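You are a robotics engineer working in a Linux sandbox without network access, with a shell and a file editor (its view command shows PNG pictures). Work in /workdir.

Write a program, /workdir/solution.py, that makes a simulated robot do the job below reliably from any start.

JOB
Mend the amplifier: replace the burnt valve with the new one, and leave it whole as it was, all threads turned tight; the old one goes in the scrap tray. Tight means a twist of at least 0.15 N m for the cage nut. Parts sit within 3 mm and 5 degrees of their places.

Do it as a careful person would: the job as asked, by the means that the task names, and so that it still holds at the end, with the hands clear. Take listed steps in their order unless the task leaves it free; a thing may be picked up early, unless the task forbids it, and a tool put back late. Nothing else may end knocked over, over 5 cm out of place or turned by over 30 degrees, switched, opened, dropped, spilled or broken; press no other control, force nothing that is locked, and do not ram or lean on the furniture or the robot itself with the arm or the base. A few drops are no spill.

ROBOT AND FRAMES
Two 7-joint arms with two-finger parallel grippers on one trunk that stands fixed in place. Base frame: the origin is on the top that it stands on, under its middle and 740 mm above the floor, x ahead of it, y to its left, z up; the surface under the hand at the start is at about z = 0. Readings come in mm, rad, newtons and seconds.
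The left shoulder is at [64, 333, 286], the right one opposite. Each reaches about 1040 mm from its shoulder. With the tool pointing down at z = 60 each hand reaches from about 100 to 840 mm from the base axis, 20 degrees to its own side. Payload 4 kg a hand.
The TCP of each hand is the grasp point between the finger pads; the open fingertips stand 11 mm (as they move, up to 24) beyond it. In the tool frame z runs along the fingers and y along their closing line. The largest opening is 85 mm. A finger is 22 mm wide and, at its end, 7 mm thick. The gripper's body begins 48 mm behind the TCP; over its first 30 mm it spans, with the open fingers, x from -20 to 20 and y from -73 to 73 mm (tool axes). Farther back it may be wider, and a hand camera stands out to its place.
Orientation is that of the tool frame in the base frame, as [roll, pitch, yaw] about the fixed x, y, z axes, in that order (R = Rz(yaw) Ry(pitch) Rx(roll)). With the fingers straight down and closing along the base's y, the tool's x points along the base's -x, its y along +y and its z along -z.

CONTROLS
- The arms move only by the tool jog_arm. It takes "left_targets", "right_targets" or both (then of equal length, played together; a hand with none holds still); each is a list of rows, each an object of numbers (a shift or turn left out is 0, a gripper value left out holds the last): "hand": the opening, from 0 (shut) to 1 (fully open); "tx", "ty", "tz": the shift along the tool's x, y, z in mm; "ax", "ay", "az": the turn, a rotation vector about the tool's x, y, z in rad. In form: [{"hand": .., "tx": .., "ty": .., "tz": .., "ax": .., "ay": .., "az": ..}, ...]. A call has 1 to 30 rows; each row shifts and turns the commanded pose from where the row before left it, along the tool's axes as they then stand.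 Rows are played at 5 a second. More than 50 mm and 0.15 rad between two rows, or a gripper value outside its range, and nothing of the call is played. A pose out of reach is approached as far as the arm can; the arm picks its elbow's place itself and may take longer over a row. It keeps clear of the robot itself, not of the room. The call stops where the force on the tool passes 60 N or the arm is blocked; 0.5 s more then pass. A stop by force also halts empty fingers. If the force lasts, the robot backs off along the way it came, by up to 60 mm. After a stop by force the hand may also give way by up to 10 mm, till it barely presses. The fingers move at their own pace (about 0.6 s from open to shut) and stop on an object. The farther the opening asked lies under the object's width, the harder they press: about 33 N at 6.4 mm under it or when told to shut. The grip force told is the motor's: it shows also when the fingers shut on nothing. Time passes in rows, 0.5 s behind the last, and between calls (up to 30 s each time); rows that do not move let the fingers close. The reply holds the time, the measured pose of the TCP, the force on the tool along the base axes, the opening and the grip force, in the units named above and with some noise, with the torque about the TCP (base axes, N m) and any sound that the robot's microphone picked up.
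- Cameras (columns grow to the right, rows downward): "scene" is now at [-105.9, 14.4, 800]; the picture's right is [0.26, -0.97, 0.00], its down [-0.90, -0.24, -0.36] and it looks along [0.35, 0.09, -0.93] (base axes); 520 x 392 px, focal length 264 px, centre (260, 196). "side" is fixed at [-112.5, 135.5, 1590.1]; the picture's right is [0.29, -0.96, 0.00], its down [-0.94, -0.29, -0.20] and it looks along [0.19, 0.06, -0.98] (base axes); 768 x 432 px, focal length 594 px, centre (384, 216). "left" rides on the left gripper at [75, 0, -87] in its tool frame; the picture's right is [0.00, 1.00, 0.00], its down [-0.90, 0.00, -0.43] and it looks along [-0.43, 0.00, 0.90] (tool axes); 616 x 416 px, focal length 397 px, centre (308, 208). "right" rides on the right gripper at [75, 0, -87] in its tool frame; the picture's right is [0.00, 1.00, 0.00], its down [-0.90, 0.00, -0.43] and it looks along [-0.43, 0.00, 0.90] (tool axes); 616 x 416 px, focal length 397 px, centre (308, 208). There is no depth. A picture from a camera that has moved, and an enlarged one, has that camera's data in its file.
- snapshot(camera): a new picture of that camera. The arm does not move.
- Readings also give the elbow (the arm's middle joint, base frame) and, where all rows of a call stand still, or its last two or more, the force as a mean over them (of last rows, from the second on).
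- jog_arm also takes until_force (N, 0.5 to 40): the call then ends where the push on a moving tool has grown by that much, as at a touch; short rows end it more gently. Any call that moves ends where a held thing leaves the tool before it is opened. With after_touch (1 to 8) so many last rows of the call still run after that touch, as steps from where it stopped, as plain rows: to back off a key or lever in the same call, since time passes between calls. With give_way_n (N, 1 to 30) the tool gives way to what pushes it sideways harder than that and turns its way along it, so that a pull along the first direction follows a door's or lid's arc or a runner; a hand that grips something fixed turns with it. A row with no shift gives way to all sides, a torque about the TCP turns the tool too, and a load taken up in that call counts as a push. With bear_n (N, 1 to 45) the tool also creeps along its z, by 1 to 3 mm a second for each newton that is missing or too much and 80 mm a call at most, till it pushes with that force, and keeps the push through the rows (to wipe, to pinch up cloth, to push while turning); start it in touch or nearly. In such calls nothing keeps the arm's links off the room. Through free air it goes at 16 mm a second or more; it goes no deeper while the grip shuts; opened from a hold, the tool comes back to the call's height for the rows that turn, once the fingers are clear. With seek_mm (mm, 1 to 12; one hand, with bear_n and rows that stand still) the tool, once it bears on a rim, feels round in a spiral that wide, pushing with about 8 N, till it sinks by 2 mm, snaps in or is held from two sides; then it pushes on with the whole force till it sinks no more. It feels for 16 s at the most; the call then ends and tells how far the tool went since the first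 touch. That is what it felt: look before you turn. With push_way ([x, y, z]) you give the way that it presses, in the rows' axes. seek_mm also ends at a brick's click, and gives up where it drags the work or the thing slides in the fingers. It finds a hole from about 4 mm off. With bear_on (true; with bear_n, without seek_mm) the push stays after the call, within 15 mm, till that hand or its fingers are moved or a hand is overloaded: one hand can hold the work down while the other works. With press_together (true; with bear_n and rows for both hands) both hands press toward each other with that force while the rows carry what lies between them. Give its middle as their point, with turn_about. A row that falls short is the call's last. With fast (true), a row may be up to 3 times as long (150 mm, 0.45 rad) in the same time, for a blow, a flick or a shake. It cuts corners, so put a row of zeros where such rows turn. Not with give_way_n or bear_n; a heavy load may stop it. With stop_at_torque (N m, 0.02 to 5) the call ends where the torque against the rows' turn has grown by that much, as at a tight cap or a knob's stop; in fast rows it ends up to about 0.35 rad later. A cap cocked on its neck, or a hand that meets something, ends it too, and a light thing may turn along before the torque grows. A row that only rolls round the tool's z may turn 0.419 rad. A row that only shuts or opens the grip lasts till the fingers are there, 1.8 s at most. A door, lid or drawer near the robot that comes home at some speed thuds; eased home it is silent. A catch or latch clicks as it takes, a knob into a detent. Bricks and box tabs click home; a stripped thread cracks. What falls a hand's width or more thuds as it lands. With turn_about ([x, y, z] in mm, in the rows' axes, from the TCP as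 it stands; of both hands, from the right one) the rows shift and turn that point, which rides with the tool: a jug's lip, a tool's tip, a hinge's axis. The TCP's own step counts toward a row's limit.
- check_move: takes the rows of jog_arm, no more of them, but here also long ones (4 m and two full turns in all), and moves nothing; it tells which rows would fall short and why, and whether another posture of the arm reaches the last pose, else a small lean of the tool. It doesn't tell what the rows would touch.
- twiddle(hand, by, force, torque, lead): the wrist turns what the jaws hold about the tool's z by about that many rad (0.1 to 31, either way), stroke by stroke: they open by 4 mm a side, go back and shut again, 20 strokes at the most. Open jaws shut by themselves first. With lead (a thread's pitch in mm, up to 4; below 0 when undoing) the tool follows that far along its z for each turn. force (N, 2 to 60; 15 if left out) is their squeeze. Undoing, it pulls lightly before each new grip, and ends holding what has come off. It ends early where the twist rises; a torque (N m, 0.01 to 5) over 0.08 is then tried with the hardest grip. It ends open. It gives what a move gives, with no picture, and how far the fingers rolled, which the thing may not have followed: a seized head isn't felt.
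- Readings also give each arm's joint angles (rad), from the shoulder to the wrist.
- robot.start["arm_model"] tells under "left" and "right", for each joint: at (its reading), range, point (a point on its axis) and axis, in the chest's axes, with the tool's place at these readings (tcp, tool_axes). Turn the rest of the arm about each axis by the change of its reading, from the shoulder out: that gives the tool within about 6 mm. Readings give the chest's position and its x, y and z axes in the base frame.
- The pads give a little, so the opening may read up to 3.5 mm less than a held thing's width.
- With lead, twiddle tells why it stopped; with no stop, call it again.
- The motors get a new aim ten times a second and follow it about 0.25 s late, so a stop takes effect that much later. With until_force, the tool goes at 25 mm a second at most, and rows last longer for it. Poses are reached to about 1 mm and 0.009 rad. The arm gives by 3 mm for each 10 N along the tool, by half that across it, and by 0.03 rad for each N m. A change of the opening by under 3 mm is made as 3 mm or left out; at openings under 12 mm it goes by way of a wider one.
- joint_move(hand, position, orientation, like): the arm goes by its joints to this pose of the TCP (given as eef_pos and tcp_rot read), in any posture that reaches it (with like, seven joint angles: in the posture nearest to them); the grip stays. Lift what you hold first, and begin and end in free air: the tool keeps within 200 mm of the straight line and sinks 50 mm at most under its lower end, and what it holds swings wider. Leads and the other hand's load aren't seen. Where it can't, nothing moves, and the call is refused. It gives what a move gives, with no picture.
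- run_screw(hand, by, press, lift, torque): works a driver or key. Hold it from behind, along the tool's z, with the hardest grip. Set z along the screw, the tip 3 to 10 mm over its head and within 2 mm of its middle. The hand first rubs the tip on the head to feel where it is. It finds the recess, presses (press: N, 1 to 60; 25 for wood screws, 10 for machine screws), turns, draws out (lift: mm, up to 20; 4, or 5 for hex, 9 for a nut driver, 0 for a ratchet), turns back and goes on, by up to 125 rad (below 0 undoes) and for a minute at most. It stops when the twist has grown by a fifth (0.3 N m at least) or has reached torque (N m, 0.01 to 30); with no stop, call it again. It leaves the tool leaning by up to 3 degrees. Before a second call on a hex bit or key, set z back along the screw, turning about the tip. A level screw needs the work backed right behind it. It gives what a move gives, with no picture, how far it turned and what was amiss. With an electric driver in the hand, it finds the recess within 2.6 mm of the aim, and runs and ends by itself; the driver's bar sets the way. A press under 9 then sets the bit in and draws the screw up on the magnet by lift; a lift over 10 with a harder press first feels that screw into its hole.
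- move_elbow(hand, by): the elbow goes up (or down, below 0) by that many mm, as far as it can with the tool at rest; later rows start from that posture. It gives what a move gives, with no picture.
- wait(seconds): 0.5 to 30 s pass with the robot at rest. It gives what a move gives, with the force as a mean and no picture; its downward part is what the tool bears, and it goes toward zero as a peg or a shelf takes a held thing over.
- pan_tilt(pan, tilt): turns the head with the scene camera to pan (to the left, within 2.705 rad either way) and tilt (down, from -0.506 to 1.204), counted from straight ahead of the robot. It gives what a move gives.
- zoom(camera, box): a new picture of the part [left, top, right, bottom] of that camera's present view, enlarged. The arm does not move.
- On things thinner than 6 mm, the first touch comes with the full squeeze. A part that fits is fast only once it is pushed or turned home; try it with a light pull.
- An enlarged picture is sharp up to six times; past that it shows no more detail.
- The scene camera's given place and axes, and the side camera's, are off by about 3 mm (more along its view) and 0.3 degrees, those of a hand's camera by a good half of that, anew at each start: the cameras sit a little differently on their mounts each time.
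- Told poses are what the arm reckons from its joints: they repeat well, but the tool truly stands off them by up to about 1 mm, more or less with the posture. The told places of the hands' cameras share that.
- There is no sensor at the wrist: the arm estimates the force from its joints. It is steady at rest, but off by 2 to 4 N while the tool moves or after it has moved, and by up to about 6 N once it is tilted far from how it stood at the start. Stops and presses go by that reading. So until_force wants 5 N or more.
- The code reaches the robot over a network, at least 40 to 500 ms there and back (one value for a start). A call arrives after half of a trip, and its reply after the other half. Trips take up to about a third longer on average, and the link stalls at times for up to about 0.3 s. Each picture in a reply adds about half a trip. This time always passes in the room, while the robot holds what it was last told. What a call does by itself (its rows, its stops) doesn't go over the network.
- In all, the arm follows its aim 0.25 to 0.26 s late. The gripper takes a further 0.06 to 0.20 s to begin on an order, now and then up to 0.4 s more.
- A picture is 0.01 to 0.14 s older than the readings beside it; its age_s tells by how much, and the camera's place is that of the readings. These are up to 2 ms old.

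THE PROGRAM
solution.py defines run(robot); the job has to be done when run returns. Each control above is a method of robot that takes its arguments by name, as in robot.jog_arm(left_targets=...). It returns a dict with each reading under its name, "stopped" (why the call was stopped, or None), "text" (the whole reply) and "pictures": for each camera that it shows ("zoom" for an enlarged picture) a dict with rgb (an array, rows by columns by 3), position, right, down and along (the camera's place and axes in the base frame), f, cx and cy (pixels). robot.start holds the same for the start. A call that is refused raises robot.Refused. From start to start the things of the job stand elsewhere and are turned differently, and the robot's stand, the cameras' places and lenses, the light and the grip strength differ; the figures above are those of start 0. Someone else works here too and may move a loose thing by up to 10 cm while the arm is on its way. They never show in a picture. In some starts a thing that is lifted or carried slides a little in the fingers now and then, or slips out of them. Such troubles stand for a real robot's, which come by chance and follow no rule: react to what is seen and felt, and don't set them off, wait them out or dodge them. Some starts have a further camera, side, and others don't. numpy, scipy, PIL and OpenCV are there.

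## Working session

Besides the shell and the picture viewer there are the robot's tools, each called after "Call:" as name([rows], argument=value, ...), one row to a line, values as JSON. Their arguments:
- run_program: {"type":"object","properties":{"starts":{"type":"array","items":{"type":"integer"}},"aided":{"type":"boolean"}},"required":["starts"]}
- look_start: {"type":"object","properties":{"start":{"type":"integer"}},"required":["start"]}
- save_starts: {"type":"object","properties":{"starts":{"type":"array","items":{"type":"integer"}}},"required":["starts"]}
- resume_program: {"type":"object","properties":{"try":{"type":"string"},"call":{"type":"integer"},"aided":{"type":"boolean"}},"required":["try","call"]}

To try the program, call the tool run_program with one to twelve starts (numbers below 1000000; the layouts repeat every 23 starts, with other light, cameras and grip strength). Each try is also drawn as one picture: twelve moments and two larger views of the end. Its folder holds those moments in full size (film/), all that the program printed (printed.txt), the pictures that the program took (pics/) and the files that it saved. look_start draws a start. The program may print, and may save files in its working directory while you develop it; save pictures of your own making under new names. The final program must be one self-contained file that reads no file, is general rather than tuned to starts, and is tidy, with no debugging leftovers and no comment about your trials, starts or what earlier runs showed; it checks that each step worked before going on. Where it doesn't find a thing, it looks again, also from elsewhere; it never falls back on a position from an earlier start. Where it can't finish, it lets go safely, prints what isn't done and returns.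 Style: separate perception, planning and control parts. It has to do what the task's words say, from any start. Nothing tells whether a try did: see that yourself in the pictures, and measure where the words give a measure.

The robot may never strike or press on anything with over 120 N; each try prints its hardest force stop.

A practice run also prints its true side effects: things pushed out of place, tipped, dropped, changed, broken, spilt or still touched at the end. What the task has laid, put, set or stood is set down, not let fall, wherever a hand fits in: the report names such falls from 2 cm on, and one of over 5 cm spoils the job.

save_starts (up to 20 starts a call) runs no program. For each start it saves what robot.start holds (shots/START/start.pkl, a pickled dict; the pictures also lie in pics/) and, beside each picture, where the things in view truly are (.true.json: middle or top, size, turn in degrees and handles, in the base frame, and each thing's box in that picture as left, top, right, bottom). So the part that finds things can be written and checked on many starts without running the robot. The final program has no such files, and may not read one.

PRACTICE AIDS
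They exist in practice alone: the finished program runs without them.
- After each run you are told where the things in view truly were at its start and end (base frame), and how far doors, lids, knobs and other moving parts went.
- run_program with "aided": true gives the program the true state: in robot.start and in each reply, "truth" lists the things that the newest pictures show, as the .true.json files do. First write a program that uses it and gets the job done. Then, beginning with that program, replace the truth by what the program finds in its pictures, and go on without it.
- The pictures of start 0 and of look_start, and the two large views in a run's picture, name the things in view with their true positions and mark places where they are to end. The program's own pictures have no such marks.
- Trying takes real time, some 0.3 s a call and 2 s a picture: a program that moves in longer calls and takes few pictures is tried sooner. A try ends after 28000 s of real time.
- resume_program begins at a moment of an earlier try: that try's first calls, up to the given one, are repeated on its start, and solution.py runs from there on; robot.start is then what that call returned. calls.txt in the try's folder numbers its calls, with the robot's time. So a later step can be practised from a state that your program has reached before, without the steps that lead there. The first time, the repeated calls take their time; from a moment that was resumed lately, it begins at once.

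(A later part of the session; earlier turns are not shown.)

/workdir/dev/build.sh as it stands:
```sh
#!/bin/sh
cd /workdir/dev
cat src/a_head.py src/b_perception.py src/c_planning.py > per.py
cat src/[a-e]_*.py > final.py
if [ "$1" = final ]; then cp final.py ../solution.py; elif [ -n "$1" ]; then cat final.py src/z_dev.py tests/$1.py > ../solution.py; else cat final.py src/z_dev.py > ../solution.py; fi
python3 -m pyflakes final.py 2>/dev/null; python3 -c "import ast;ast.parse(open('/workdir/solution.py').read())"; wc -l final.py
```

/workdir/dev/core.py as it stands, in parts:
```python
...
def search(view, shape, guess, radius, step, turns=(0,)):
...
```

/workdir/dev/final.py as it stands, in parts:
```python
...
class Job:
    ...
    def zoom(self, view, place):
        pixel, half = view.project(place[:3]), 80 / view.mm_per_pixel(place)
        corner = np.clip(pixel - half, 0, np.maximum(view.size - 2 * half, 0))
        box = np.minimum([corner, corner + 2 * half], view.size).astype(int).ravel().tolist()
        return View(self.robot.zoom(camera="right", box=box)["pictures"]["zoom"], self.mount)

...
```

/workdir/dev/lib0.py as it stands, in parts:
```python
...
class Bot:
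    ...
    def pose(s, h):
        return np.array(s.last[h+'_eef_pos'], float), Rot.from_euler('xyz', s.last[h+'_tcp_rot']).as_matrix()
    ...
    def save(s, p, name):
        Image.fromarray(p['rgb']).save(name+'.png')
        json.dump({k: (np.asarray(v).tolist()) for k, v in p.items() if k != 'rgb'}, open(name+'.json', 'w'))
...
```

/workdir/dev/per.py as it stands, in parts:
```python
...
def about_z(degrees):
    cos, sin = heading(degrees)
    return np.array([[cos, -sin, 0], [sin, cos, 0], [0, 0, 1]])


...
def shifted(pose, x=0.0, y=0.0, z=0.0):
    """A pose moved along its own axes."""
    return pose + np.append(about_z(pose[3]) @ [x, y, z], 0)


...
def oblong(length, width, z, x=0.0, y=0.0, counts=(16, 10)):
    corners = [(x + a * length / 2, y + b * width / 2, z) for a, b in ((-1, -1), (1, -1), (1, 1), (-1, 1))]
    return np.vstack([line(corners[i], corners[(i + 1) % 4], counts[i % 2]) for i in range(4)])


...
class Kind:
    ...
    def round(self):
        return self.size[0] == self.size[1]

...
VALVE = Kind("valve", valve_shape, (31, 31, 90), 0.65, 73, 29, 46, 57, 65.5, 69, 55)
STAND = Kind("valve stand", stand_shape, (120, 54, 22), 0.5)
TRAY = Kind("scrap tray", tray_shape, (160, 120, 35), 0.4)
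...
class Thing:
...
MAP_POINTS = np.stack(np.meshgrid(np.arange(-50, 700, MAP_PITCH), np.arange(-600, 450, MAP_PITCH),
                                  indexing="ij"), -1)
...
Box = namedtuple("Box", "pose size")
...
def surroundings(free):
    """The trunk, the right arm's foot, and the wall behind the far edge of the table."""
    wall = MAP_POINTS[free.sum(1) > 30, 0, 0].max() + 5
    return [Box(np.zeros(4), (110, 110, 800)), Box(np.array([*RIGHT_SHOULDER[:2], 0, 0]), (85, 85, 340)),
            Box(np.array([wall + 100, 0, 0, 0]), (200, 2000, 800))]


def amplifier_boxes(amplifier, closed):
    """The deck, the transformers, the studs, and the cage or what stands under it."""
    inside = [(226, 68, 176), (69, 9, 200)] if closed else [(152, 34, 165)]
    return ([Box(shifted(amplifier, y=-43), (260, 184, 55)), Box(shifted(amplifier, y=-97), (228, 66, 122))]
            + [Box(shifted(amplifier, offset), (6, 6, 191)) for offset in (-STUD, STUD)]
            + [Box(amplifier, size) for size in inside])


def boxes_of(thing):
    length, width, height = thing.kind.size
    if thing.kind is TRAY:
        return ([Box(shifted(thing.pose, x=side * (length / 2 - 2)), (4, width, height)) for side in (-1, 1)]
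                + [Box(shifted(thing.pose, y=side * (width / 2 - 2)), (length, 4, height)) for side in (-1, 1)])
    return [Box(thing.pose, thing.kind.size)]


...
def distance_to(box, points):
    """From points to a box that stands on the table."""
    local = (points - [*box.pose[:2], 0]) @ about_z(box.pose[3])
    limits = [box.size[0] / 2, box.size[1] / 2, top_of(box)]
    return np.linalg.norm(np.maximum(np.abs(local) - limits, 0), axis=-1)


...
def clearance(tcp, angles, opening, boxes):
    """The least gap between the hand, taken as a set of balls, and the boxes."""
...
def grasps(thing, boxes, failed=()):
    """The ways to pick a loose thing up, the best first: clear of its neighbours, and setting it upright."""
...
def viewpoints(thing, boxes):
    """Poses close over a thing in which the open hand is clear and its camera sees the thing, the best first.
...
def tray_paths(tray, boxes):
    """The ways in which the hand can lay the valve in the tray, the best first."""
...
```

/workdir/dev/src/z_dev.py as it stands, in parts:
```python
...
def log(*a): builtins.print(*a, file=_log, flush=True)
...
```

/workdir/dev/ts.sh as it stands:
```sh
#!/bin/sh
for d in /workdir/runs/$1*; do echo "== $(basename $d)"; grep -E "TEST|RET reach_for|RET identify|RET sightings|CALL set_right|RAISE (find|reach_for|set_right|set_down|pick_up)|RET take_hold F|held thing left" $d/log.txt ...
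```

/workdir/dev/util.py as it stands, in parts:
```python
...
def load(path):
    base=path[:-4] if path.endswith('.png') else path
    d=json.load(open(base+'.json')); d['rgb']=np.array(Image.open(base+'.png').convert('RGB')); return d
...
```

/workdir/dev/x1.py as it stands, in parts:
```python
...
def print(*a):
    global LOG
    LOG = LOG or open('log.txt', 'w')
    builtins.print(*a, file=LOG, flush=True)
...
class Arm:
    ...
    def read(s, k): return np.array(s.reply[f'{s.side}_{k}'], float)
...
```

```bash
cd /workdir; for r in 003 004 005 006; do echo $r: $(ls runs/${r}_start0/pics 2>/dev/null | grep png | tr '\n' ' ' | cut -c1-400); done; grep -n "zoom\|pan_tilt" runs/003_start0/calls.txt | head -12 | cut -c1-160
```

```text
003: 000_left.png 000_right.png 000_scene.png 000_side.png 001_zoom.png
004: 000_left.png 000_right.png 000_scene.png 000_side.png 001_zoom.png 002_zoom.png 003_zoom.png 004_zoom.png 005_zoom.png 006_zoom.png 007_zoom.png 008_zoom.png
005: 000_left.png 000_right.png 000_scene.png 000_side.png 002_left.png 005_right.png 007_right.png 010_right.png
006: 000_left.png 000_right.png 000_scene.png 000_side.png 003_right.png 006_right.png 009_right.png 012_right.png 015_right.png 018_right.png
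1:1 0.2 s zoom
```

```bash
cd /workdir; python3 - <<'E'
from PIL import Image
import glob
fs=sorted(glob.glob('runs/004_start0/pics/*zoom.png'))
ims=[Image.open(f) for f in fs]
print([i.size for i in ims])
W=400;H=300
s=Image.new('RGB',(W*4,H*2))
for k,i in enumerate(ims):
    i=i.copy(); i.thumbnail((W,H)); s.paste(i,(k%4*W,k//4*H))
s.save('/tmp/m.png')
E
```

```text
[(520, 392), (520, 392), (520, 392), (520, 392), (520, 392), (520, 392), (520, 392), (616, 416)]
```

View /tmp/m.png

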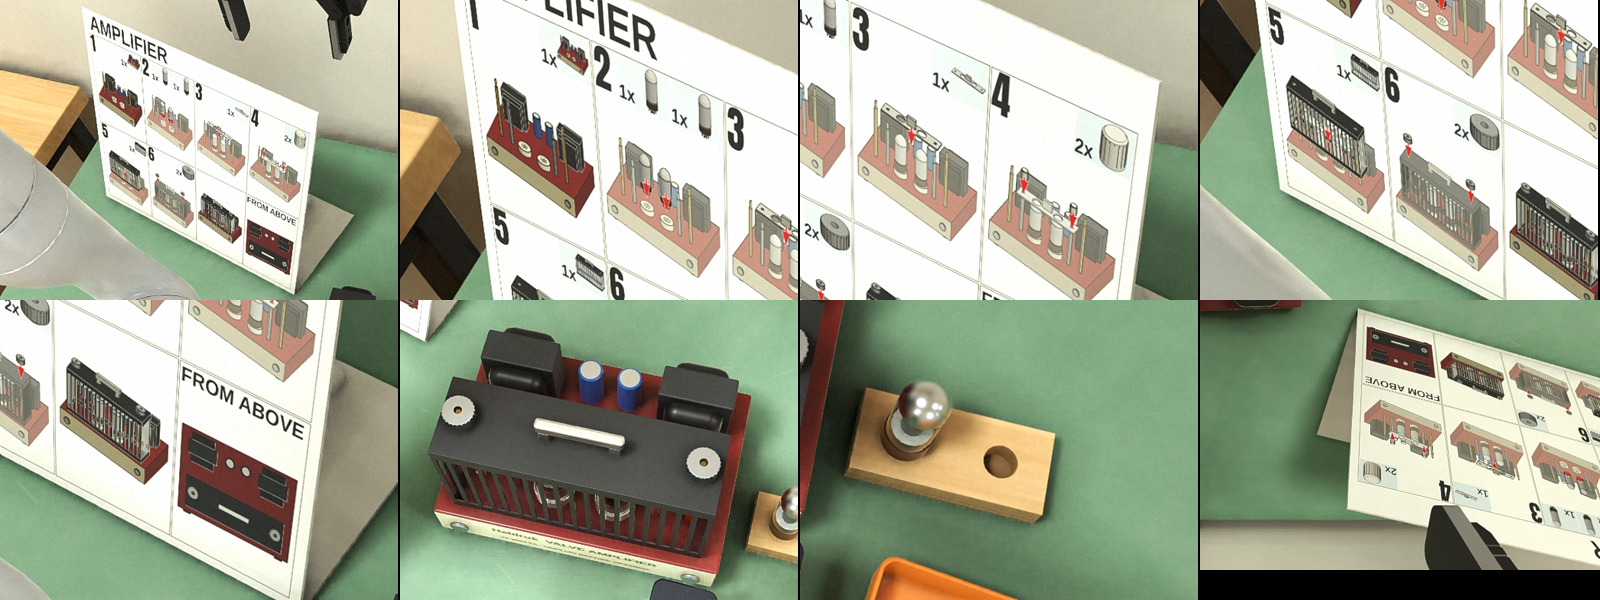

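Call:
run_program(starts=[60,61,62,63,64,65,66,67,68,69,70,71], aided=true)

```text
start 60: the program ran to its end; ended at 1168 s after 479 calls; force stops 0; side effects: none; picture: runs/047_start60/film.png
truly, at the start (base frame, mm): amplifier chassis middle [197.0, 143.0, 94.0], turned -91.0 degrees; valve cage middle [154.0, 143.0, 128.0], turned -91.0 degrees; new valve middle [344.0, -45.0, 55.0], turned 167.0 degrees; cage nut middle [156.0, 239.0, 184.0], turned -91.0 degrees; cage nut middle [153.0, 47.0, 184.0], turned -91.0 degrees; burnt valve middle [154.0, 115.0, 102.0], turned -91.0 degrees; scrap tray top [183.0, -127.0, 2.0], turned -96.0 degrees; amplifier leaflet middle [417.0, 397.0, 133.0], turned -89.0 degrees
truly, at the end (base frame, mm): amplifier chassis middle [197.0, 143.0, 94.0], turned -91.0 degrees; valve cage middle [155.0, 144.0, 128.0], turned -91.0 degrees; new valve middle [154.0, 115.0, 102.0], turned 166.0 degrees; cage nut middle [156.0, 239.0, 184.0], turned 76.0 degrees; cage nut middle [153.0, 47.0, 183.0], turned -3.0 degrees; burnt valve middle [186.0, -124.0, 19.0], turned -116.0 degrees; scrap tray top [183.0, -127.0, 2.0], turned -96.0 degrees; valve stand middle [337.0, -74.0, 11.0], turned -103.0 degrees; scrap tray middle [183.0, -127.0, 18.0], turned -96.0 degrees; amplifier leaflet middle [417.0, 397.0, 133.0], turned -89.0 degrees
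The amplifier is mended.

start 61: the program ran to its end; ended at 1195 s after 541 calls; force stops 0; side effects: none; picture: runs/047_start61/film.png
truly, at the start (base frame, mm): amplifier chassis middle [204.0, 78.0, 94.0], turned -90.0 degrees; valve cage middle [161.0, 78.0, 128.0], turned -90.0 degrees; new valve middle [265.0, -171.0, 55.0], turned -162.0 degrees; cage nut middle [161.0, 174.0, 184.0], turned -90.0 degrees; cage nut middle [162.0, -18.0, 184.0], turned -90.0 degrees; scrap tray top [53.0, -171.0, 2.0], turned -89.0 degrees
truly, at the end (base frame, mm): amplifier chassis middle [204.0, 78.0, 94.0], turned -90.0 degrees; valve cage middle [161.0, 78.0, 127.0], turned -90.0 degrees; new valve middle [161.0, 50.0, 102.0], turned -161.0 degrees; cage nut middle [161.0, 174.0, 183.0], turned 100.0 degrees; cage nut middle [162.0, -18.0, 183.0], turned -5.0 degrees; burnt valve middle [56.0, -168.0, 19.0], turned -116.0 degrees; scrap tray top [53.0, -171.0, 2.0], turned -89.0 degrees; valve stand middle [274.0, -200.0, 11.0], turned -72.0 degrees; scrap tray middle [53.0, -171.0, 18.0], turned -89.0 degrees; amplifier leaflet middle [463.0, 466.0, 133.0], turned -90.0 degrees
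The amplifier is mended.

start 62: the program ran to its end; ended at 1193 s after 541 calls; force stops 0; side effects: none; picture: runs/047_start62/film.png
truly, at the start (base frame, mm): amplifier chassis middle [170.0, 85.0, 94.0], turned -83.0 degrees; valve cage middle [127.0, 79.0, 128.0], turned -83.0 degrees; new valve middle [337.0, -5.0, 55.0], turned 169.0 degrees; cage nut middle [115.0, 175.0, 184.0], turned -83.0 degrees; cage nut middle [140.0, -16.0, 184.0], turned -83.0 degrees; scrap tray top [39.0, -174.0, 2.0], turned -68.0 degrees; valve stand middle [331.0, -34.0, 11.0], turned -101.0 degrees
truly, at the end (base frame, mm): amplifier chassis middle [170.0, 85.0, 94.0], turned -83.0 degrees; valve cage middle [126.0, 81.0, 127.0], turned -83.0 degrees; new valve middle [131.0, 52.0, 102.0], turned -168.0 degrees; cage nut middle [115.0, 175.0, 183.0], turned 82.0 degrees; cage nut middle [140.0, -16.0, 183.0], turned 5.0 degrees; burnt valve middle [46.0, -159.0, 19.0], turned -104.0 degrees; scrap tray top [39.0, -174.0, 2.0], turned -68.0 degrees; valve stand middle [331.0, -34.0, 11.0], turned -101.0 degrees; amplifier leaflet middle [401.0, 508.0, 133.0], turned -83.0 degrees; scrap tray middle [39.0, -174.0, 18.0], turned -68.0 degrees
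The amplifier is mended.

start 63: the program ran to its end; ended at 1088 s after 502 calls; force stops 0; side effects: none; picture: runs/047_start63/film.png
truly, at the start (base frame, mm): amplifier chassis middle [209.0, 110.0, 94.0], turned -96.0 degrees; valve cage middle [167.0, 114.0, 128.0], turned -96.0 degrees; new valve middle [263.0, -95.0, 55.0], turned 159.0 degrees; cage nut middle [176.0, 210.0, 184.0], turned -96.0 degrees; cage nut middle [157.0, 19.0, 184.0], turned -96.0 degrees; scrap tray top [87.0, -180.0, 2.0], turned -93.0 degrees; valve stand middle [252.0, -123.0, 11.0], turned -111.0 degrees
truly, at the end (base frame, mm): amplifier chassis middle [209.0, 110.0, 94.0], turned -96.0 degrees; valve cage middle [166.0, 114.0, 127.0], turned -96.0 degrees; new valve middle [164.0, 86.0, 102.0], turned 153.0 degrees; clamp cap middle [160.0, 51.0, 155.0], turned -58.0 degrees; cage nut middle [176.0, 210.0, 183.0], turned 63.0 degrees; cage nut middle [157.0, 19.0, 183.0], turned -9.0 degrees; burnt valve middle [87.0, -179.0, 19.0], turned -115.0 degrees; scrap tray top [87.0, -180.0, 2.0], turned -93.0 degrees; valve stand middle [252.0, -123.0, 11.0], turned -111.0 degrees; scrap tray middle [87.0, -180.0, 18.0], turned -93.0 degrees; amplifier leaflet middle [483.0, 493.0, 133.0], turned -90.0 degrees
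The amplifier is mended.

start 64: the program ran to its end; ended at 1108 s after 505 calls; force stops 0; side effects: none; picture: runs/047_start64/film.png
truly, at the start (base frame, mm): amplifier chassis middle [195.0, 115.0, 94.0], turned -92.0 degrees; valve cage middle [152.0, 117.0, 128.0], turned -92.0 degrees; new valve middle [260.0, -88.0, 55.0], turned -164.0 degrees; cage nut middle [155.0, 213.0, 184.0], turned -92.0 degrees; cage nut middle [148.0, 21.0, 184.0], turned -92.0 degrees; scrap tray top [75.0, -159.0, 2.0], turned -78.0 degrees
truly, at the end (base frame, mm): amplifier chassis middle [195.0, 115.0, 94.0], turned -92.0 degrees; valve cage middle [152.0, 116.0, 127.0], turned -92.0 degrees; new valve middle [151.0, 89.0, 102.0], turned -166.0 degrees; cage nut middle [155.0, 213.0, 183.0], turned 69.0 degrees; cage nut middle [148.0, 21.0, 183.0], turned -4.0 degrees; burnt valve middle [78.0, -154.0, 19.0], turned -113.0 degrees; scrap tray top [75.0, -159.0, 2.0], turned -78.0 degrees; valve stand middle [269.0, -117.0, 11.0], turned -74.0 degrees; scrap tray middle [75.0, -159.0, 18.0], turned -78.0 degrees; amplifier leaflet middle [451.0, 576.0, 133.0], turned -91.0 degrees
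The amplifier is mended.

start 65: the program ran to its end; ended at 1059 s after 470 calls; force stops 0; side effects: none; picture: runs/047_start65/film.png
truly, at the start (base frame, mm): amplifier chassis middle [202.0, 85.0, 94.0], turned -114.0 degrees; valve cage middle [162.0, 102.0, 128.0], turned -114.0 degrees; new valve middle [246.0, -141.0, 55.0], turned 164.0 degrees; cage nut middle [201.0, 190.0, 184.0], turned -114.0 degrees; cage nut middle [124.0, 14.0, 184.0], turned -114.0 degrees; scrap tray top [31.0, -180.0, 2.0], turned -84.0 degrees; valve stand middle [238.0, -170.0, 11.0], turned -106.0 degrees
truly, at the end (base frame, mm): amplifier chassis middle [202.0, 85.0, 94.0], turned -114.0 degrees; valve cage middle [162.0, 102.0, 128.0], turned -113.0 degrees; new valve middle [151.0, 76.0, 102.0], turned 140.0 degrees; cage nut middle [201.0, 190.0, 184.0], turned 56.0 degrees; cage nut middle [124.0, 14.0, 183.0], turned -59.0 degrees; burnt valve middle [35.0, -179.0, 19.0], turned -103.0 degrees; scrap tray top [31.0, -180.0, 2.0], turned -84.0 degrees; valve stand middle [238.0, -170.0, 11.0], turned -106.0 degrees; amplifier leaflet middle [458.0, 509.0, 133.0], turned -99.0 degrees; scrap tray middle [31.0, -180.0, 18.0], turned -84.0 degrees
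The amplifier is mended.

start 66: the program ran to its end; ended at 1182 s after 529 calls; force stops 0; side effects: none; picture: runs/047_start66/film.png
truly, at the start (base frame, mm): amplifier chassis middle [177.0, 113.0, 94.0], turned -90.0 degrees; valve cage middle [134.0, 114.0, 128.0], turned -90.0 degrees; new valve middle [377.0, -50.0, 55.0], turned 149.0 degrees; cage nut middle [134.0, 210.0, 184.0], turned -90.0 degrees; cage nut middle [133.0, 18.0, 184.0], turned -90.0 degrees; scrap tray top [74.0, -174.0, 2.0], turned -94.0 degrees; valve stand middle [361.0, -76.0, 11.0], turned -121.0 degrees
truly, at the end (base frame, mm): amplifier chassis middle [177.0, 113.0, 94.0], turned -90.0 degrees; valve cage middle [133.0, 113.0, 127.0], turned -90.0 degrees; new valve middle [134.0, 86.0, 102.0], turned 149.0 degrees; clamp cap middle [134.0, 50.0, 155.0], turned -90.0 degrees; cage nut middle [134.0, 210.0, 183.0], turned 95.0 degrees; cage nut middle [134.0, 18.0, 183.0], turned 5.0 degrees; burnt valve middle [75.0, -170.0, 19.0], turned -110.0 degrees; scrap tray top [74.0, -174.0, 2.0], turned -94.0 degrees; valve stand middle [361.0, -76.0, 11.0], turned -121.0 degrees; scrap tray middle [74.0, -174.0, 18.0], turned -94.0 degrees; amplifier leaflet middle [453.0, 528.0, 133.0], turned -90.0 degrees
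The amplifier is mended.

start 67: the program ran to its end; ended at 1117 s after 493 calls; force stops 0; side effects: none; picture: runs/047_start67/film.png
truly, at the start (base frame, mm): amplifier chassis middle [192.0, 120.0, 94.0], turned -73.0 degrees; valve cage middle [151.0, 107.0, 128.0], turned -73.0 degrees; good valve middle [143.0, 134.0, 102.0], turned -73.0 degrees; new valve middle [179.0, -135.0, 55.0], turned -170.0 degrees; cage nut middle [123.0, 198.0, 184.0], turned -73.0 degrees; cage nut middle [180.0, 15.0, 184.0], turned -73.0 degrees; burnt valve middle [160.0, 80.0, 102.0], turned -73.0 degrees; scrap tray top [61.0, -152.0, 2.0], turned -91.0 degrees
truly, at the end (base frame, mm): amplifier chassis middle [192.0, 120.0, 94.0], turned -73.0 degrees; valve cage middle [151.0, 106.0, 128.0], turned -73.0 degrees; good valve middle [143.0, 134.0, 102.0], turned -73.0 degrees; new valve middle [160.0, 80.0, 102.0], turned -152.0 degrees; clamp cap middle [132.0, 168.0, 155.0], turned -73.0 degrees; clamp cap middle [171.0, 46.0, 155.0], turned -72.0 degrees; cage nut middle [123.0, 198.0, 183.0], turned 95.0 degrees; cage nut middle [180.0, 15.0, 183.0], turned 21.0 degrees; burnt valve middle [59.0, -151.0, 19.0], turned -55.0 degrees; scrap tray top [61.0, -152.0, 2.0], turned -91.0 degrees; valve stand middle [184.0, -165.0, 11.0], turned -80.0 degrees; scrap tray middle [61.0, -152.0, 18.0], turned -91.0 degrees; amplifier leaflet middle [452.0, 480.0, 133.0], turned -94.0 degrees
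The amplifier is mended.

start 68: the program ran to its end; ended at 1068 s after 462 calls; force stops 0; side effects: none; picture: runs/047_start68/film.png
truly, at the start (base frame, mm): amplifier chassis middle [214.0, 108.0, 94.0], turned -107.0 degrees; valve cage middle [173.0, 120.0, 128.0], turned -107.0 degrees; new valve middle [285.0, -131.0, 55.0], turned -176.0 degrees; cage nut middle [201.0, 212.0, 184.0], turned -107.0 degrees; cage nut middle [145.0, 28.0, 184.0], turned -107.0 degrees; scrap tray top [90.0, -175.0, 2.0], turned -87.0 degrees; valve stand middle [287.0, -161.0, 11.0], turned -86.0 degrees
truly, at the end (base frame, mm): amplifier chassis middle [214.0, 108.0, 94.0], turned -107.0 degrees; valve cage middle [173.0, 120.0, 128.0], turned -107.0 degrees; new valve middle [165.0, 93.0, 102.0], turned 167.0 degrees; cage nut middle [201.0, 212.0, 184.0], turned 63.0 degrees; cage nut middle [145.0, 28.0, 184.0], turned -45.0 degrees; burnt valve middle [91.0, -173.0, 19.0], turned -114.0 degrees; scrap tray top [90.0, -175.0, 2.0], turned -87.0 degrees; valve stand middle [287.0, -161.0, 11.0], turned -86.0 degrees; scrap tray middle [90.0, -175.0, 18.0], turned -87.0 degrees; amplifier leaflet middle [465.0, 467.0, 133.0], turned -89.0 degrees
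The amplifier is mended.

start 69: the program ran to its end; ended at 1221 s after 555 calls; force stops 0; side effects: none; picture: runs/047_start69/film.png
truly, at the start (base frame, mm): amplifier chassis middle [186.0, 109.0, 94.0], turned -88.0 degrees; valve cage middle [143.0, 107.0, 128.0], turned -88.0 degrees; new valve middle [175.0, -76.0, 55.0], turned -180.0 degrees; cage nut middle [140.0, 203.0, 184.0], turned -88.0 degrees; cage nut middle [146.0, 11.0, 184.0], turned -88.0 degrees; scrap tray top [30.0, -151.0, 2.0], turned -95.0 degrees; valve stand middle [175.0, -106.0, 11.0], turned -90.0 degrees
truly, at the end (base frame, mm): amplifier chassis middle [186.0, 109.0, 94.0], turned -88.0 degrees; valve cage middle [143.0, 107.0, 128.0], turned -88.0 degrees; new valve middle [144.0, 79.0, 102.0], turned -161.0 degrees; cage nut middle [139.0, 203.0, 184.0], turned 104.0 degrees; cage nut middle [146.0, 11.0, 183.0], turned -15.0 degrees; burnt valve middle [31.0, -149.0, 19.0], turned -108.0 degrees; scrap tray top [30.0, -151.0, 2.0], turned -95.0 degrees; valve stand middle [174.0, -106.0, 11.0], turned -90.0 degrees; amplifier leaflet middle [426.0, 497.0, 133.0], turned -105.0 degrees; scrap tray middle [30.0, -151.0, 18.0], turned -95.0 degrees
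The amplifier is mended.

start 70: the program ran to its end; ended at 1129 s after 489 calls; force stops 0; side effects: none; picture: runs/047_start70/film.png
truly, at the start (base frame, mm): amplifier chassis middle [240.0, 167.0, 94.0], turned -93.0 degrees; valve cage middle [197.0, 170.0, 128.0], turned -93.0 degrees; good valve middle [199.0, 198.0, 102.0], turned -93.0 degrees; new valve middle [244.0, -89.0, 55.0], turned -171.0 degrees; cage nut middle [203.0, 266.0, 184.0], turned -93.0 degrees; cage nut middle [192.0, 74.0, 184.0], turned -93.0 degrees; burnt valve middle [196.0, 142.0, 102.0], turned -93.0 degrees; scrap tray top [56.0, -156.0, 2.0], turned -108.0 degrees; valve stand middle [249.0, -118.0, 11.0], turned -81.0 degrees
truly, at the end (base frame, mm): amplifier chassis middle [240.0, 167.0, 94.0], turned -93.0 degrees; valve cage middle [198.0, 170.0, 127.0], turned -93.0 degrees; good valve middle [199.0, 198.0, 102.0], turned -93.0 degrees; new valve middle [196.0, 142.0, 102.0], turned -174.0 degrees; cage nut middle [203.0, 266.0, 183.0], turned 72.0 degrees; cage nut middle [192.0, 74.0, 183.0], turned -5.0 degrees; burnt valve middle [56.0, -149.0, 19.0], turned -114.0 degrees; scrap tray top [56.0, -156.0, 2.0], turned -108.0 degrees; valve stand middle [249.0, -118.0, 11.0], turned -81.0 degrees; scrap tray middle [56.0, -156.0, 18.0], turned -108.0 degrees
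The amplifier is mended.

start 71: the program ran to its end; ended at 1003 s after 486 calls; force stops 0; side effects: none; picture: runs/047_start71/film.png
truly, at the start (base frame, mm): amplifier chassis middle [229.0, 157.0, 94.0], turned -97.0 degrees; valve cage middle [186.0, 162.0, 128.0], turned -97.0 degrees; new valve middle [313.0, -66.0, 55.0], turned 156.0 degrees; cage nut middle [197.0, 257.0, 184.0], turned -97.0 degrees; cage nut middle [175.0, 67.0, 184.0], turned -97.0 degrees; scrap tray top [137.0, -133.0, 2.0], turned -67.0 degrees
truly, at the end (base frame, mm): amplifier chassis middle [229.0, 157.0, 94.0], turned -97.0 degrees; valve cage middle [185.0, 163.0, 128.0], turned -97.0 degrees; new valve middle [183.0, 134.0, 102.0], turned 149.0 degrees; cage nut middle [197.0, 257.0, 183.0], turned 69.0 degrees; cage nut middle [175.0, 67.0, 183.0], turned -5.0 degrees; burnt valve middle [143.0, -127.0, 19.0], turned -108.0 degrees; scrap tray top [137.0, -133.0, 2.0], turned -67.0 degrees; valve stand middle [301.0, -93.0, 11.0], turned -114.0 degrees; scrap tray middle [137.0, -133.0, 18.0], turned -67.0 degrees; amplifier leaflet middle [490.0, 528.0, 133.0], turned -91.0 degrees
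The amplifier is mended.
```

```bash
cd /workdir/dev; ls ../runs | tail -3; ./ts.sh 047 | grep -B1 -E "SLIP|SR|RAISE| l " | cut -c1-420; grep -c "" final.py; ls ../runs/047_start60 | grep -v '^s[0-9]'
```

```text
047_start69
047_start70
047_start71
== 047_start61
[90 0 29 46 37 0 0 12]  [89.8 0 6.8 28 36.7 0 0 12 ]  S L  [179.8 0 24 34 47.9 0 0 3.3]  SR [89.9 0 6.8 28 37.8 0 0 12 ]  [90 0 16 35 15 0 0 12]  [90 0 16 35 31 0 0 12]  [89.9 0 8.8 40 86 0 0 12 ]  [90 0 23.8 48 43.3 0 0 12 ]  [ 90 0 23.8 48 102.1 0 0 12 ]  
--
== 047_start63
[90 0 29 46 37 0 0 12]  [90.2 0 6.8 28 36.2 0 0 12 ]  [90 0 16 35 37.2 0 0 12 ]  [90 0 16 35 41.4 0 0 12 ]  l  S L  [45 0 16 35 15.9 0 0 10.7]  [90.1 0 8.8 40 81.6 0 0 12 ]  [90 0 23.8 48 59.7 0 0 12 ]  [90 0 23.8 48 96.8 0 0 12 ]  
== 047_start64
[90 0 29 46 37 0 0 12]  [89.6 0 6.8 28 37.1 0 0 12 ]  [90 0 16 35 26.7 0 0 12 ]  [90 0 16 35 37.7 0 0 12 ]  [89.9 0 8.8 40 86.7 0 0 12 ]  [90 0 23.8 48 46.2 0 0 12 ]  [ 90 0 23.8 48 101.6 0 0 12 ]  l  S L  [90 0 23.8 48 97.7 0 0 12 ]  
--
== 047_start66
[90 0 29 46 37 0 0 12]  [90.3 0 6.8 28 42.1 0 0 12 ]  [90 0 16 35 30.7 0 0 12 ]  l  S L  [ 90 -12 16 35 12.3 -12 0 5.8]  SR L  [90 0 16 35 29 0 0 12]  [90 0 16 35 16.7 0 0 12 ]  [90.4 0 8.8 40 50.1 0 0 12 ]  [ 90 0 23.8 48 120.8 0 0 12 ]  [90 0 23.8 48 48.9 0 0 12 ]  
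== 047_start67
[90 0 29 46 37 0 0 12]  [90 0 6.8 28 34.2 0 0 12 ]  [90 0 16 35 31 0 0 12]  l  S L  [90 0 16 35 22.5 0 0 12 ]  [90 0 16 35 40.5 0 0 12 ]  [90.1 0 8.8 40 81.5 0 0 12 ]  [90 0 23.8 48 60.4 0 0 12 ]  [90 0 23.8 48 95.2 0 0 12 ]  
--
== 047_start69
SLIP RAISE set_down Dropped  L  L  [107.9 60 23.8 33.8 25.5 -30 0 3.5]  SR L  [90 0 23.8 48 97.7 0 0 12 ]  [75 0 29 46 25.9 0 0 11.6]  [90.1 0 6.8 28 34.1 0 0 12 ]  [90 0 16 35 32.2 0 0 12 ]  [90 0 16 35 41.2 0 0 12 ]  [90 0 8.8 40 81.8 0 0 12 ]  [90 0 23.8 48 60.7 0 0 12 ]  [90 0 23.8 48 97.3 0 0 12 ]  
== 047_start70
SLIP RAISE set_down Dropped  S L  [ 91.4 0 8.8 40 103.9 0 0 12 ]  [90 0 29 46 37 0 0 12]  [89.8 0 6.8 28 34.7 0 0 12 ]  [90 0 16 35 34.2 0 0 12 ]  [90 0 16 35 42.9 0 0 12 ]  [90.1 0 8.8 40 77.1 0 0 12 ]  [90 0 23.8 48 50.4 0 0 12 ]  [90 0 23.8 48 90.6 0 0 12 ]  
1796
calls.txt
film
film.png
log.txt
pics
printed.txt
solution.py
```

```bash
cd /workdir/dev; cat > verify.py <<'E'
"""Last true sighting of every part in aided runs, in the amplifier's frame, against its first sighting."""
import sys, glob, json, numpy as np
for pre in sys.argv[1:]:
  for d in sorted(glob.glob(f'/workdir/runs/{pre}_*')):
    first, last = {}, {}
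    for f in sorted(glob.glob(d + '/s[0-9]*.json')):
        T = json.load(open(f))['truth']
        for t in T:
            if 'centre' not in t: continue
            if t['name'] == 'amplifier chassis': amp = t
        for t in T:
            if 'centre' not in t or t['name'] not in ('clamp cap', 'valve clamp', 'cage nut', 'valve cage', 'new valve', 'burnt valve', 'good valve'): continue
            c = np.array(t['centre']); a = np.radians(amp['yaw'])
            r = c[:2] - amp['centre'][:2]; u = np.array([r @ [np.cos(a), np.sin(a)], r @ [-np.sin(a), np.cos(a)], c[2]])
            if abs(u[1] + 43) > 8 or abs(u[0]) > 110: continue
            key = (t['name'], int(np.sign(u[0])) if t['name'] in ('clamp cap', 'cage nut') else 0)
            rec = (u, t['tilt'], t['yaw'] - amp['yaw'])
            first.setdefault(key, rec); last[key] = rec
    out = []
    for k in sorted(last):
        if k[0] == 'burnt valve': continue
        ref = first[('burnt valve', 0)] if k[0] == 'new valve' else first[k]
        dist = np.linalg.norm(last[k][0] - ref[0])
        out.append(f"{k[0].split()[-1] if k[0][0] in 'cv' else k[0].split()[0]} {dist:.1f}/{last[k][1]}")
    print(d.split('/')[-1], ' '.join(out))
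E
python3 verify.py 046 047
```

```text
046_start2 nut 1.4/0 nut 1.0/0 cap 2.0/0 cap 0.0/0 good 0.0/0 new 0.0/0 cage 1.0/0 clamp 1.4/0
046_start3 nut 0.0/0 nut 6.0/0 cap 2.0/0 cap 2.2/0 good 0.0/0 new 0.0/0 cage 1.0/0 clamp 1.0/0
046_start36 nut 1.0/0 nut 1.4/0 cap 2.0/0 cap 2.0/0 good 0.0/0 new 1.0/0 cage 2.0/0 clamp 1.0/0
046_start42 nut 0.0/0 nut 1.0/0 cap 2.2/0 cap 2.2/0 good 0.0/0 new 0.0/0 cage 1.0/0 clamp 0.0/0
046_start46 nut 1.0/0 nut 1.0/0 cap 2.2/0 cap 2.2/0 good 0.0/0 new 0.0/0 cage 1.4/0 clamp 1.0/0
046_start53 nut 1.0/0 nut 1.0/0 cap 2.4/0 cap 2.2/0 good 1.0/0 new 1.0/0 cage 1.0/0 clamp 0.0/0
046_start54 nut 1.4/0 nut 1.0/0 cap 2.0/0 cap 2.0/0 good 0.0/0 new 0.0/0 cage 1.0/0 clamp 1.0/0
046_start55 nut 1.0/0 nut 1.0/0 cap 2.0/0 cap 2.0/0 good 0.0/0 new 0.0/0 cage 1.0/0 clamp 0.0/0
046_start56 nut 1.0/0 nut 1.0/0 cap 2.0/0 cap 2.2/0 good 0.0/0 new 0.0/0 cage 1.4/0 clamp 0.0/0
046_start57 nut 1.0/0 nut 1.0/0 cap 2.2/0 cap 2.0/0 good 0.0/0 new 0.0/0 cage 1.0/0 clamp 1.4/0
046_start58 nut 0.0/0 nut 0.0/0 cap 2.0/0 cap 2.2/0 good 0.0/0 new 0.0/0 cage 1.0/0 clamp 0.0/0
046_start59 nut 0.0/0 nut 1.0/0 cap 2.2/0 cap 2.2/0 good 0.0/0 new 1.0/0 cage 1.7/0 clamp 0.0/0
047_start60 nut 0.0/0 nut 1.0/0 cap 2.2/0 cap 2.0/0 good 0.0/0 new 0.0/0 cage 1.4/0 clamp 1.0/0
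047_start61 nut 1.0/0 nut 1.0/0 cap 2.0/0 cap 2.0/0 good 0.0/0 new 1.0/0 cage 1.0/0 clamp 1.0/0
047_start62 nut 1.0/0 nut 1.0/0 cap 2.0/0 cap 2.2/0 good 0.0/0 new 0.0/0 cage 2.4/0 clamp 1.0/0
047_start63 nut 1.0/0 nut 1.0/0 cap 2.0/0 cap 0.0/0 good 0.0/0 new 0.0/0 cage 1.4/0 clamp 1.0/0
047_start64 nut 1.0/0 nut 1.0/0 cap 2.0/0 cap 2.0/0 good 0.0/0 new 0.0/0 cage 1.4/0 clamp 0.0/0
047_start65 nut 0.0/0 nut 1.0/0 cap 2.0/0 cap 2.2/0 good 0.0/0 new 0.0/0 cage 0.0/0 clamp 0.0/0
047_start66 nut 1.0/0 nut 1.4/0 cap 2.0/0 cap 0.0/0 good 0.0/0 new 0.0/0 cage 1.7/0 clamp 0.0/0
047_start67 nut 1.0/0 nut 1.0/0 cap 0.0/0 cap 0.0/0 good 0.0/0 new 0.0/0 cage 1.0/0 clamp 1.0/0
047_start68 nut 0.0/0 nut 0.0/0 cap 2.2/0 cap 2.2/0 good 0.0/0 new 0.0/0 cage 0.0/0 clamp 1.0/0
047_start69 nut 1.0/0 nut 1.0/0 cap 2.0/0 cap 2.2/0 good 0.0/0 new 0.0/0 cage 0.0/0 clamp 1.0/0
047_start70 nut 1.0/0 nut 1.0/0 cap 2.0/0 cap 2.0/0 good 0.0/0 new 0.0/0 cage 1.4/0 clamp 1.0/0
047_start71 nut 1.0/0 nut 1.0/0 cap 2.0/0 cap 2.0/0 good 0.0/0 new 0.0/0 cage 1.4/0 clamp 1.0/0
```

```bash
cd /workdir/dev; python3 - <<'E'
import glob,re,collections
seen={}
for d in sorted(glob.glob('/workdir/runs/0*')):
    try: L=open(d+'/log.txt').read().splitlines()
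    except: continue
    if len(L)<400: continue
    st=int(d.split('start')[-1]); kind=None; ph=None; ev=[]
    for i,l in enumerate(L):
        m=re.match(r'CALL take_hold \(<([a-z ]+) ',l)
        if m: kind=m.group(1)
        if l.startswith(('CALL take_off','CALL scrap')): ph='off'
        if l.startswith('CALL put_in'): ph='in'
        if 'held thing left' in l or l.startswith('RAISE check_hold'):
            p=re.search(r'p=\[([^\]]*)\]',l); ev.append(f"{kind}/{ph}/"+(str(int(float(p.group(1).split()[2]))) if p else 'slide'))
    seen.setdefault(st,[]).append((d.split('/')[-1][:3],ev))
n=0
for st in sorted(seen):
    e=[(r,ev) for r,ev in seen[st] if ev]
    if e: print(st, len(seen[st]), ' '.join(f"{r}:{','.join(ev)}" for r,ev in e)[:200])
print(len(seen))
E
```

```text
2 3 036:cage nut/off/56,cage nut/off/200 046:cage/in/287
3 4 043:valve/in/173 045:clamp/in/95 046:cage/in/180
5 3 045:valve/in/198
11 2 045:cage nut/off/223,cage nut/off/242
32 2 027:cage nut/off/250 037:cage/off/240,clamp/in/61
33 2 027:cage nut/off/57 037:cage/in/180
36 3 027:cage/off/180 037:cage nut/off/86,clamp/in/90 046:cage/in/232
69 1 047:cage nut/off/57
70 1 047:cage/off/246
63
```

```bash
cd /workdir/dev; python3 - <<'E'
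import json
L=json.load(open('layouts.json'))
print(type(L), len(L)); 
k=list(L)[0] if isinstance(L,dict) else 0
print(str(L[k])[:900])
E
cat util.py | head -30; ls ../shots | wc -l
```

```text
<class 'list'> 23
{'c': [143.0, 107.0], 'yaw': 92.0, 'tray': [30.0, -151.0], 'tyaw': -95.0, 'valve': [175.0, -76.0], 'vyaw': -180.0}
import numpy as np, cv2, json, pickle, glob
from PIL import Image
np.set_printoptions(precision=2, suppress=True, linewidth=200)
def load(path):
    base=path[:-4] if path.endswith('.png') else path
    d=json.load(open(base+'.json')); d['rgb']=np.array(Image.open(base+'.png').convert('RGB')); return d
def proj(p,X):
    X=np.asarray(X,float)-np.array(p['position'])
    z=X@np.array(p['along'])
    return np.stack([p['cx']+p['f']*(X@np.array(p['right']))/z, p['cy']+p['f']*(X@np.array(p['down']))/z],-1)
def ortho(p,z,x0,x1,y0,y1,res):
    xs=np.arange(x1,x0,-res); ys=np.arange(y1,y0,-res)
    X=np.stack([*np.meshgrid(xs,ys,indexing='ij'),np.full((len(xs),len(ys)),z)],-1)
    uv=(proj(p,X)-0.5).astype(np.float32)
    return cv2.remap(p['rgb'],uv[...,0],uv[...,1],cv2.INTER_LINEAR)
def sheet(ims,cols,out='/tmp/m.png'):
    h=max(i.shape[0] for i in ims); w=max(i.shape[1] for i in ims)
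    W=np.zeros((h*((len(ims)+cols-1)//cols),w*cols,3),np.uint8)
    for k,i in enumerate(ims):
        if i.ndim==2: i=np.dstack([i]*3)
        W[h*(k//cols):h*(k//cols)+i.shape[0],w*(k%cols):w*(k%cols)+i.shape[1]]=i
    Image.fromarray(W).save(out)
83
```

```bash
cd /workdir/dev; cat > t50.py <<'E'
import json, numpy as np
from per import *
L=json.load(open('layouts.json'))
rng=np.random.default_rng(0)
free=(MAP_POINTS[...,0]<585)&(MAP_POINTS[...,1]>-440)
def outline(b):
    e=oblong(b.size[0],b.size[1],0)[:,:3]; return e@about_z(b.pose[3]).T+[*b.pose[:2],0]
def gap(a,b): return min(distance_to(a,outline(b)).min(),distance_to(b,outline(a)).min())
def make(a,t,v):
    amp=np.array([*a['c'],0,a['yaw']]); tray=np.array([*t['tray'],0,t['tyaw']]); val=np.array([*v['valve'],10,v['vyaw']+90]); stand=shifted(val,30,z=-10)
    return amp,tray,val,stand
def gaps(amp,tray,val,stand):
    A=Box(shifted(amp,y=-43),(260,184,55)); T=Box(tray,TRAY.size); S=Box(stand,STAND.size); post,foot,_=surroundings(free)
    return np.array([gap(A,T),gap(A,S),gap(T,S),gap(T,post),gap(T,foot),gap(A,post)])
G=np.array([gaps(*make(l,l,l)) for l in L]); print('least gaps',G.min(0).round())
def test(amp,tray,val,stand):
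    T,S,V=Thing(TRAY,tray),Thing(STAND,stand),Thing(VALVE,val)
    base=surroundings(free)+amplifier_boxes(amp,False)
    g=grasps(V,base+boxes_of(T)+boxes_of(S)); p=tray_paths(tray,base+boxes_of(S)+boxes_of(V))
    vp=viewpoints(V,surroundings(free)+amplifier_boxes(amp,True)+boxes_of(T)+boxes_of(S))
    pg=clearance(p[0][-1,:3]+[0,0,8],p[0][-1,3:],46,base+boxes_of(S)+boxes_of(V)) if p else -99
    return (g[0].gap if g else -99), pg, len(vp)
R=np.array([test(*make(l,l,l)) for l in L]); print('real: least',R.min(0).round(1), np.sort(R[:,1]).round()[:6])
n=0; bad=0
while n<250:
    a,t,v=(L[i] for i in rng.integers(0,23,3)); s=list(make(a,t,v))
    s[0]+=[*rng.normal(0,8,2),0,rng.normal(0,5)]; s[1]+=[*rng.normal(0,8,2),0,rng.normal(0,8)]; s[2]+=[*rng.normal(0,8,2),0,rng.normal(0,8)]; s[3]=shifted(s[2],30,z=-10)
    if (gaps(*s)<G.min(0)-4).any(): continue
    n+=1; r=test(*s)
    if r[0]<4 or r[1]<2 or r[2]<1: bad+=1; print(np.round(r), *(x[[0,1,3]].round() for x in s[:3]))
print(n,bad)
E
time python3 t50.py
```

```text
least gaps [34. 22. 26.  6. 22. 10.]
real: least [11.6  1.8  4. ] [ 2. 19. 25. 25. 26. 27.]
250 0
real	0m17.993s
user	0m18.037s
sys	0m0.060s
```

```bash
cd /workdir/dev; cp -r src old/src_047; ./build.sh final; awk 'length>120{print FILENAME": "FNR": "length}' ../solution.py; python3 -m pyflakes --version 2>&1 | head -1; python3 - <<'E'
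import ast,re,collections
s=open('/workdir/solution.py').read(); t=ast.parse(s)
words=collections.Counter(re.findall(r'[A-Za-z_]\w*',s))
names=set()
for n in ast.walk(t):
    if isinstance(n,(ast.FunctionDef,ast.ClassDef)): names.add(n.name)
    if isinstance(n,ast.Name) and isinstance(n.ctx,ast.Store): names.add(n.id)
    if isinstance(n,ast.Attribute) and isinstance(n.ctx,ast.Store): names.add(n.attr)
    if isinstance(n,ast.alias): names.add((n.asname or n.name).split('.')[0])
print('once:',[n for n in names if words[n]<2])
for f in ast.walk(t):
    if isinstance(f,ast.FunctionDef):
        loads={n.id for n in ast.walk(f) if isinstance(n,ast.Name) and isinstance(n.ctx,ast.Load)}
        un=[a.arg for a in f.args.args if a.arg not in loads and not a.arg.startswith('_') and a.arg!='self']+[n.id for n in ast.walk(f) if isinstance(n,ast.Name) and isinstance(n.ctx,ast.Store) and n.id not in loads and not n.id.startswith('_')]
        if un: print(f.name,un)
E
grep -nE "open\(|truth|print\(|start [0-9]|TODO|debug|trial" ../solution.py | cut -c1-140; grep -n -B3 "^# ====" ../solution.py | head -40 | cut -c1-60; tail -c 200 ../solution.py
```

```text
1796 final.py
python3.13: No module named pyflakes
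once: []
1790:        print(f"Stopped: {reason}. Not done: {'; '.join(step[0] for step in steps)}.")
1794:        print(f"The hand could not be withdrawn: {reason}.")
1796:        print("The amplifier is mended.")
28-    """The held part has left the fingers."""
29-
30-
31:# =======================================================
32-# Geometry of the parts
33:# =======================================================
--
291-        return np.array([0, 0, self.kind.rest(self.lean)
292-
293-
294:# ======================================================
295-# Perception
296:# ======================================================
--
624-    return best[:6], best[7:].reshape(-1, 2)
625-
626-
627:# ======================================================
628-# Planning
629:# ======================================================
--
940-    return np.vstack([np.zeros((2, 2))] + rings)
941-
942-
943:# ======================================================
944-# Control: the arm
945:# ======================================================
--
1128-            self.swing_to_rest()
1129-
1130-
1131:# =====================================================
1132-# Control: the job
1133:# =====================================================
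     job.withdraw()
    except (Unfinished, Dropped, robot.Refused) as reason:
        print(f"The hand could not be withdrawn: {reason}.")
    if not steps:
        print("The amplifier is mended.")
```

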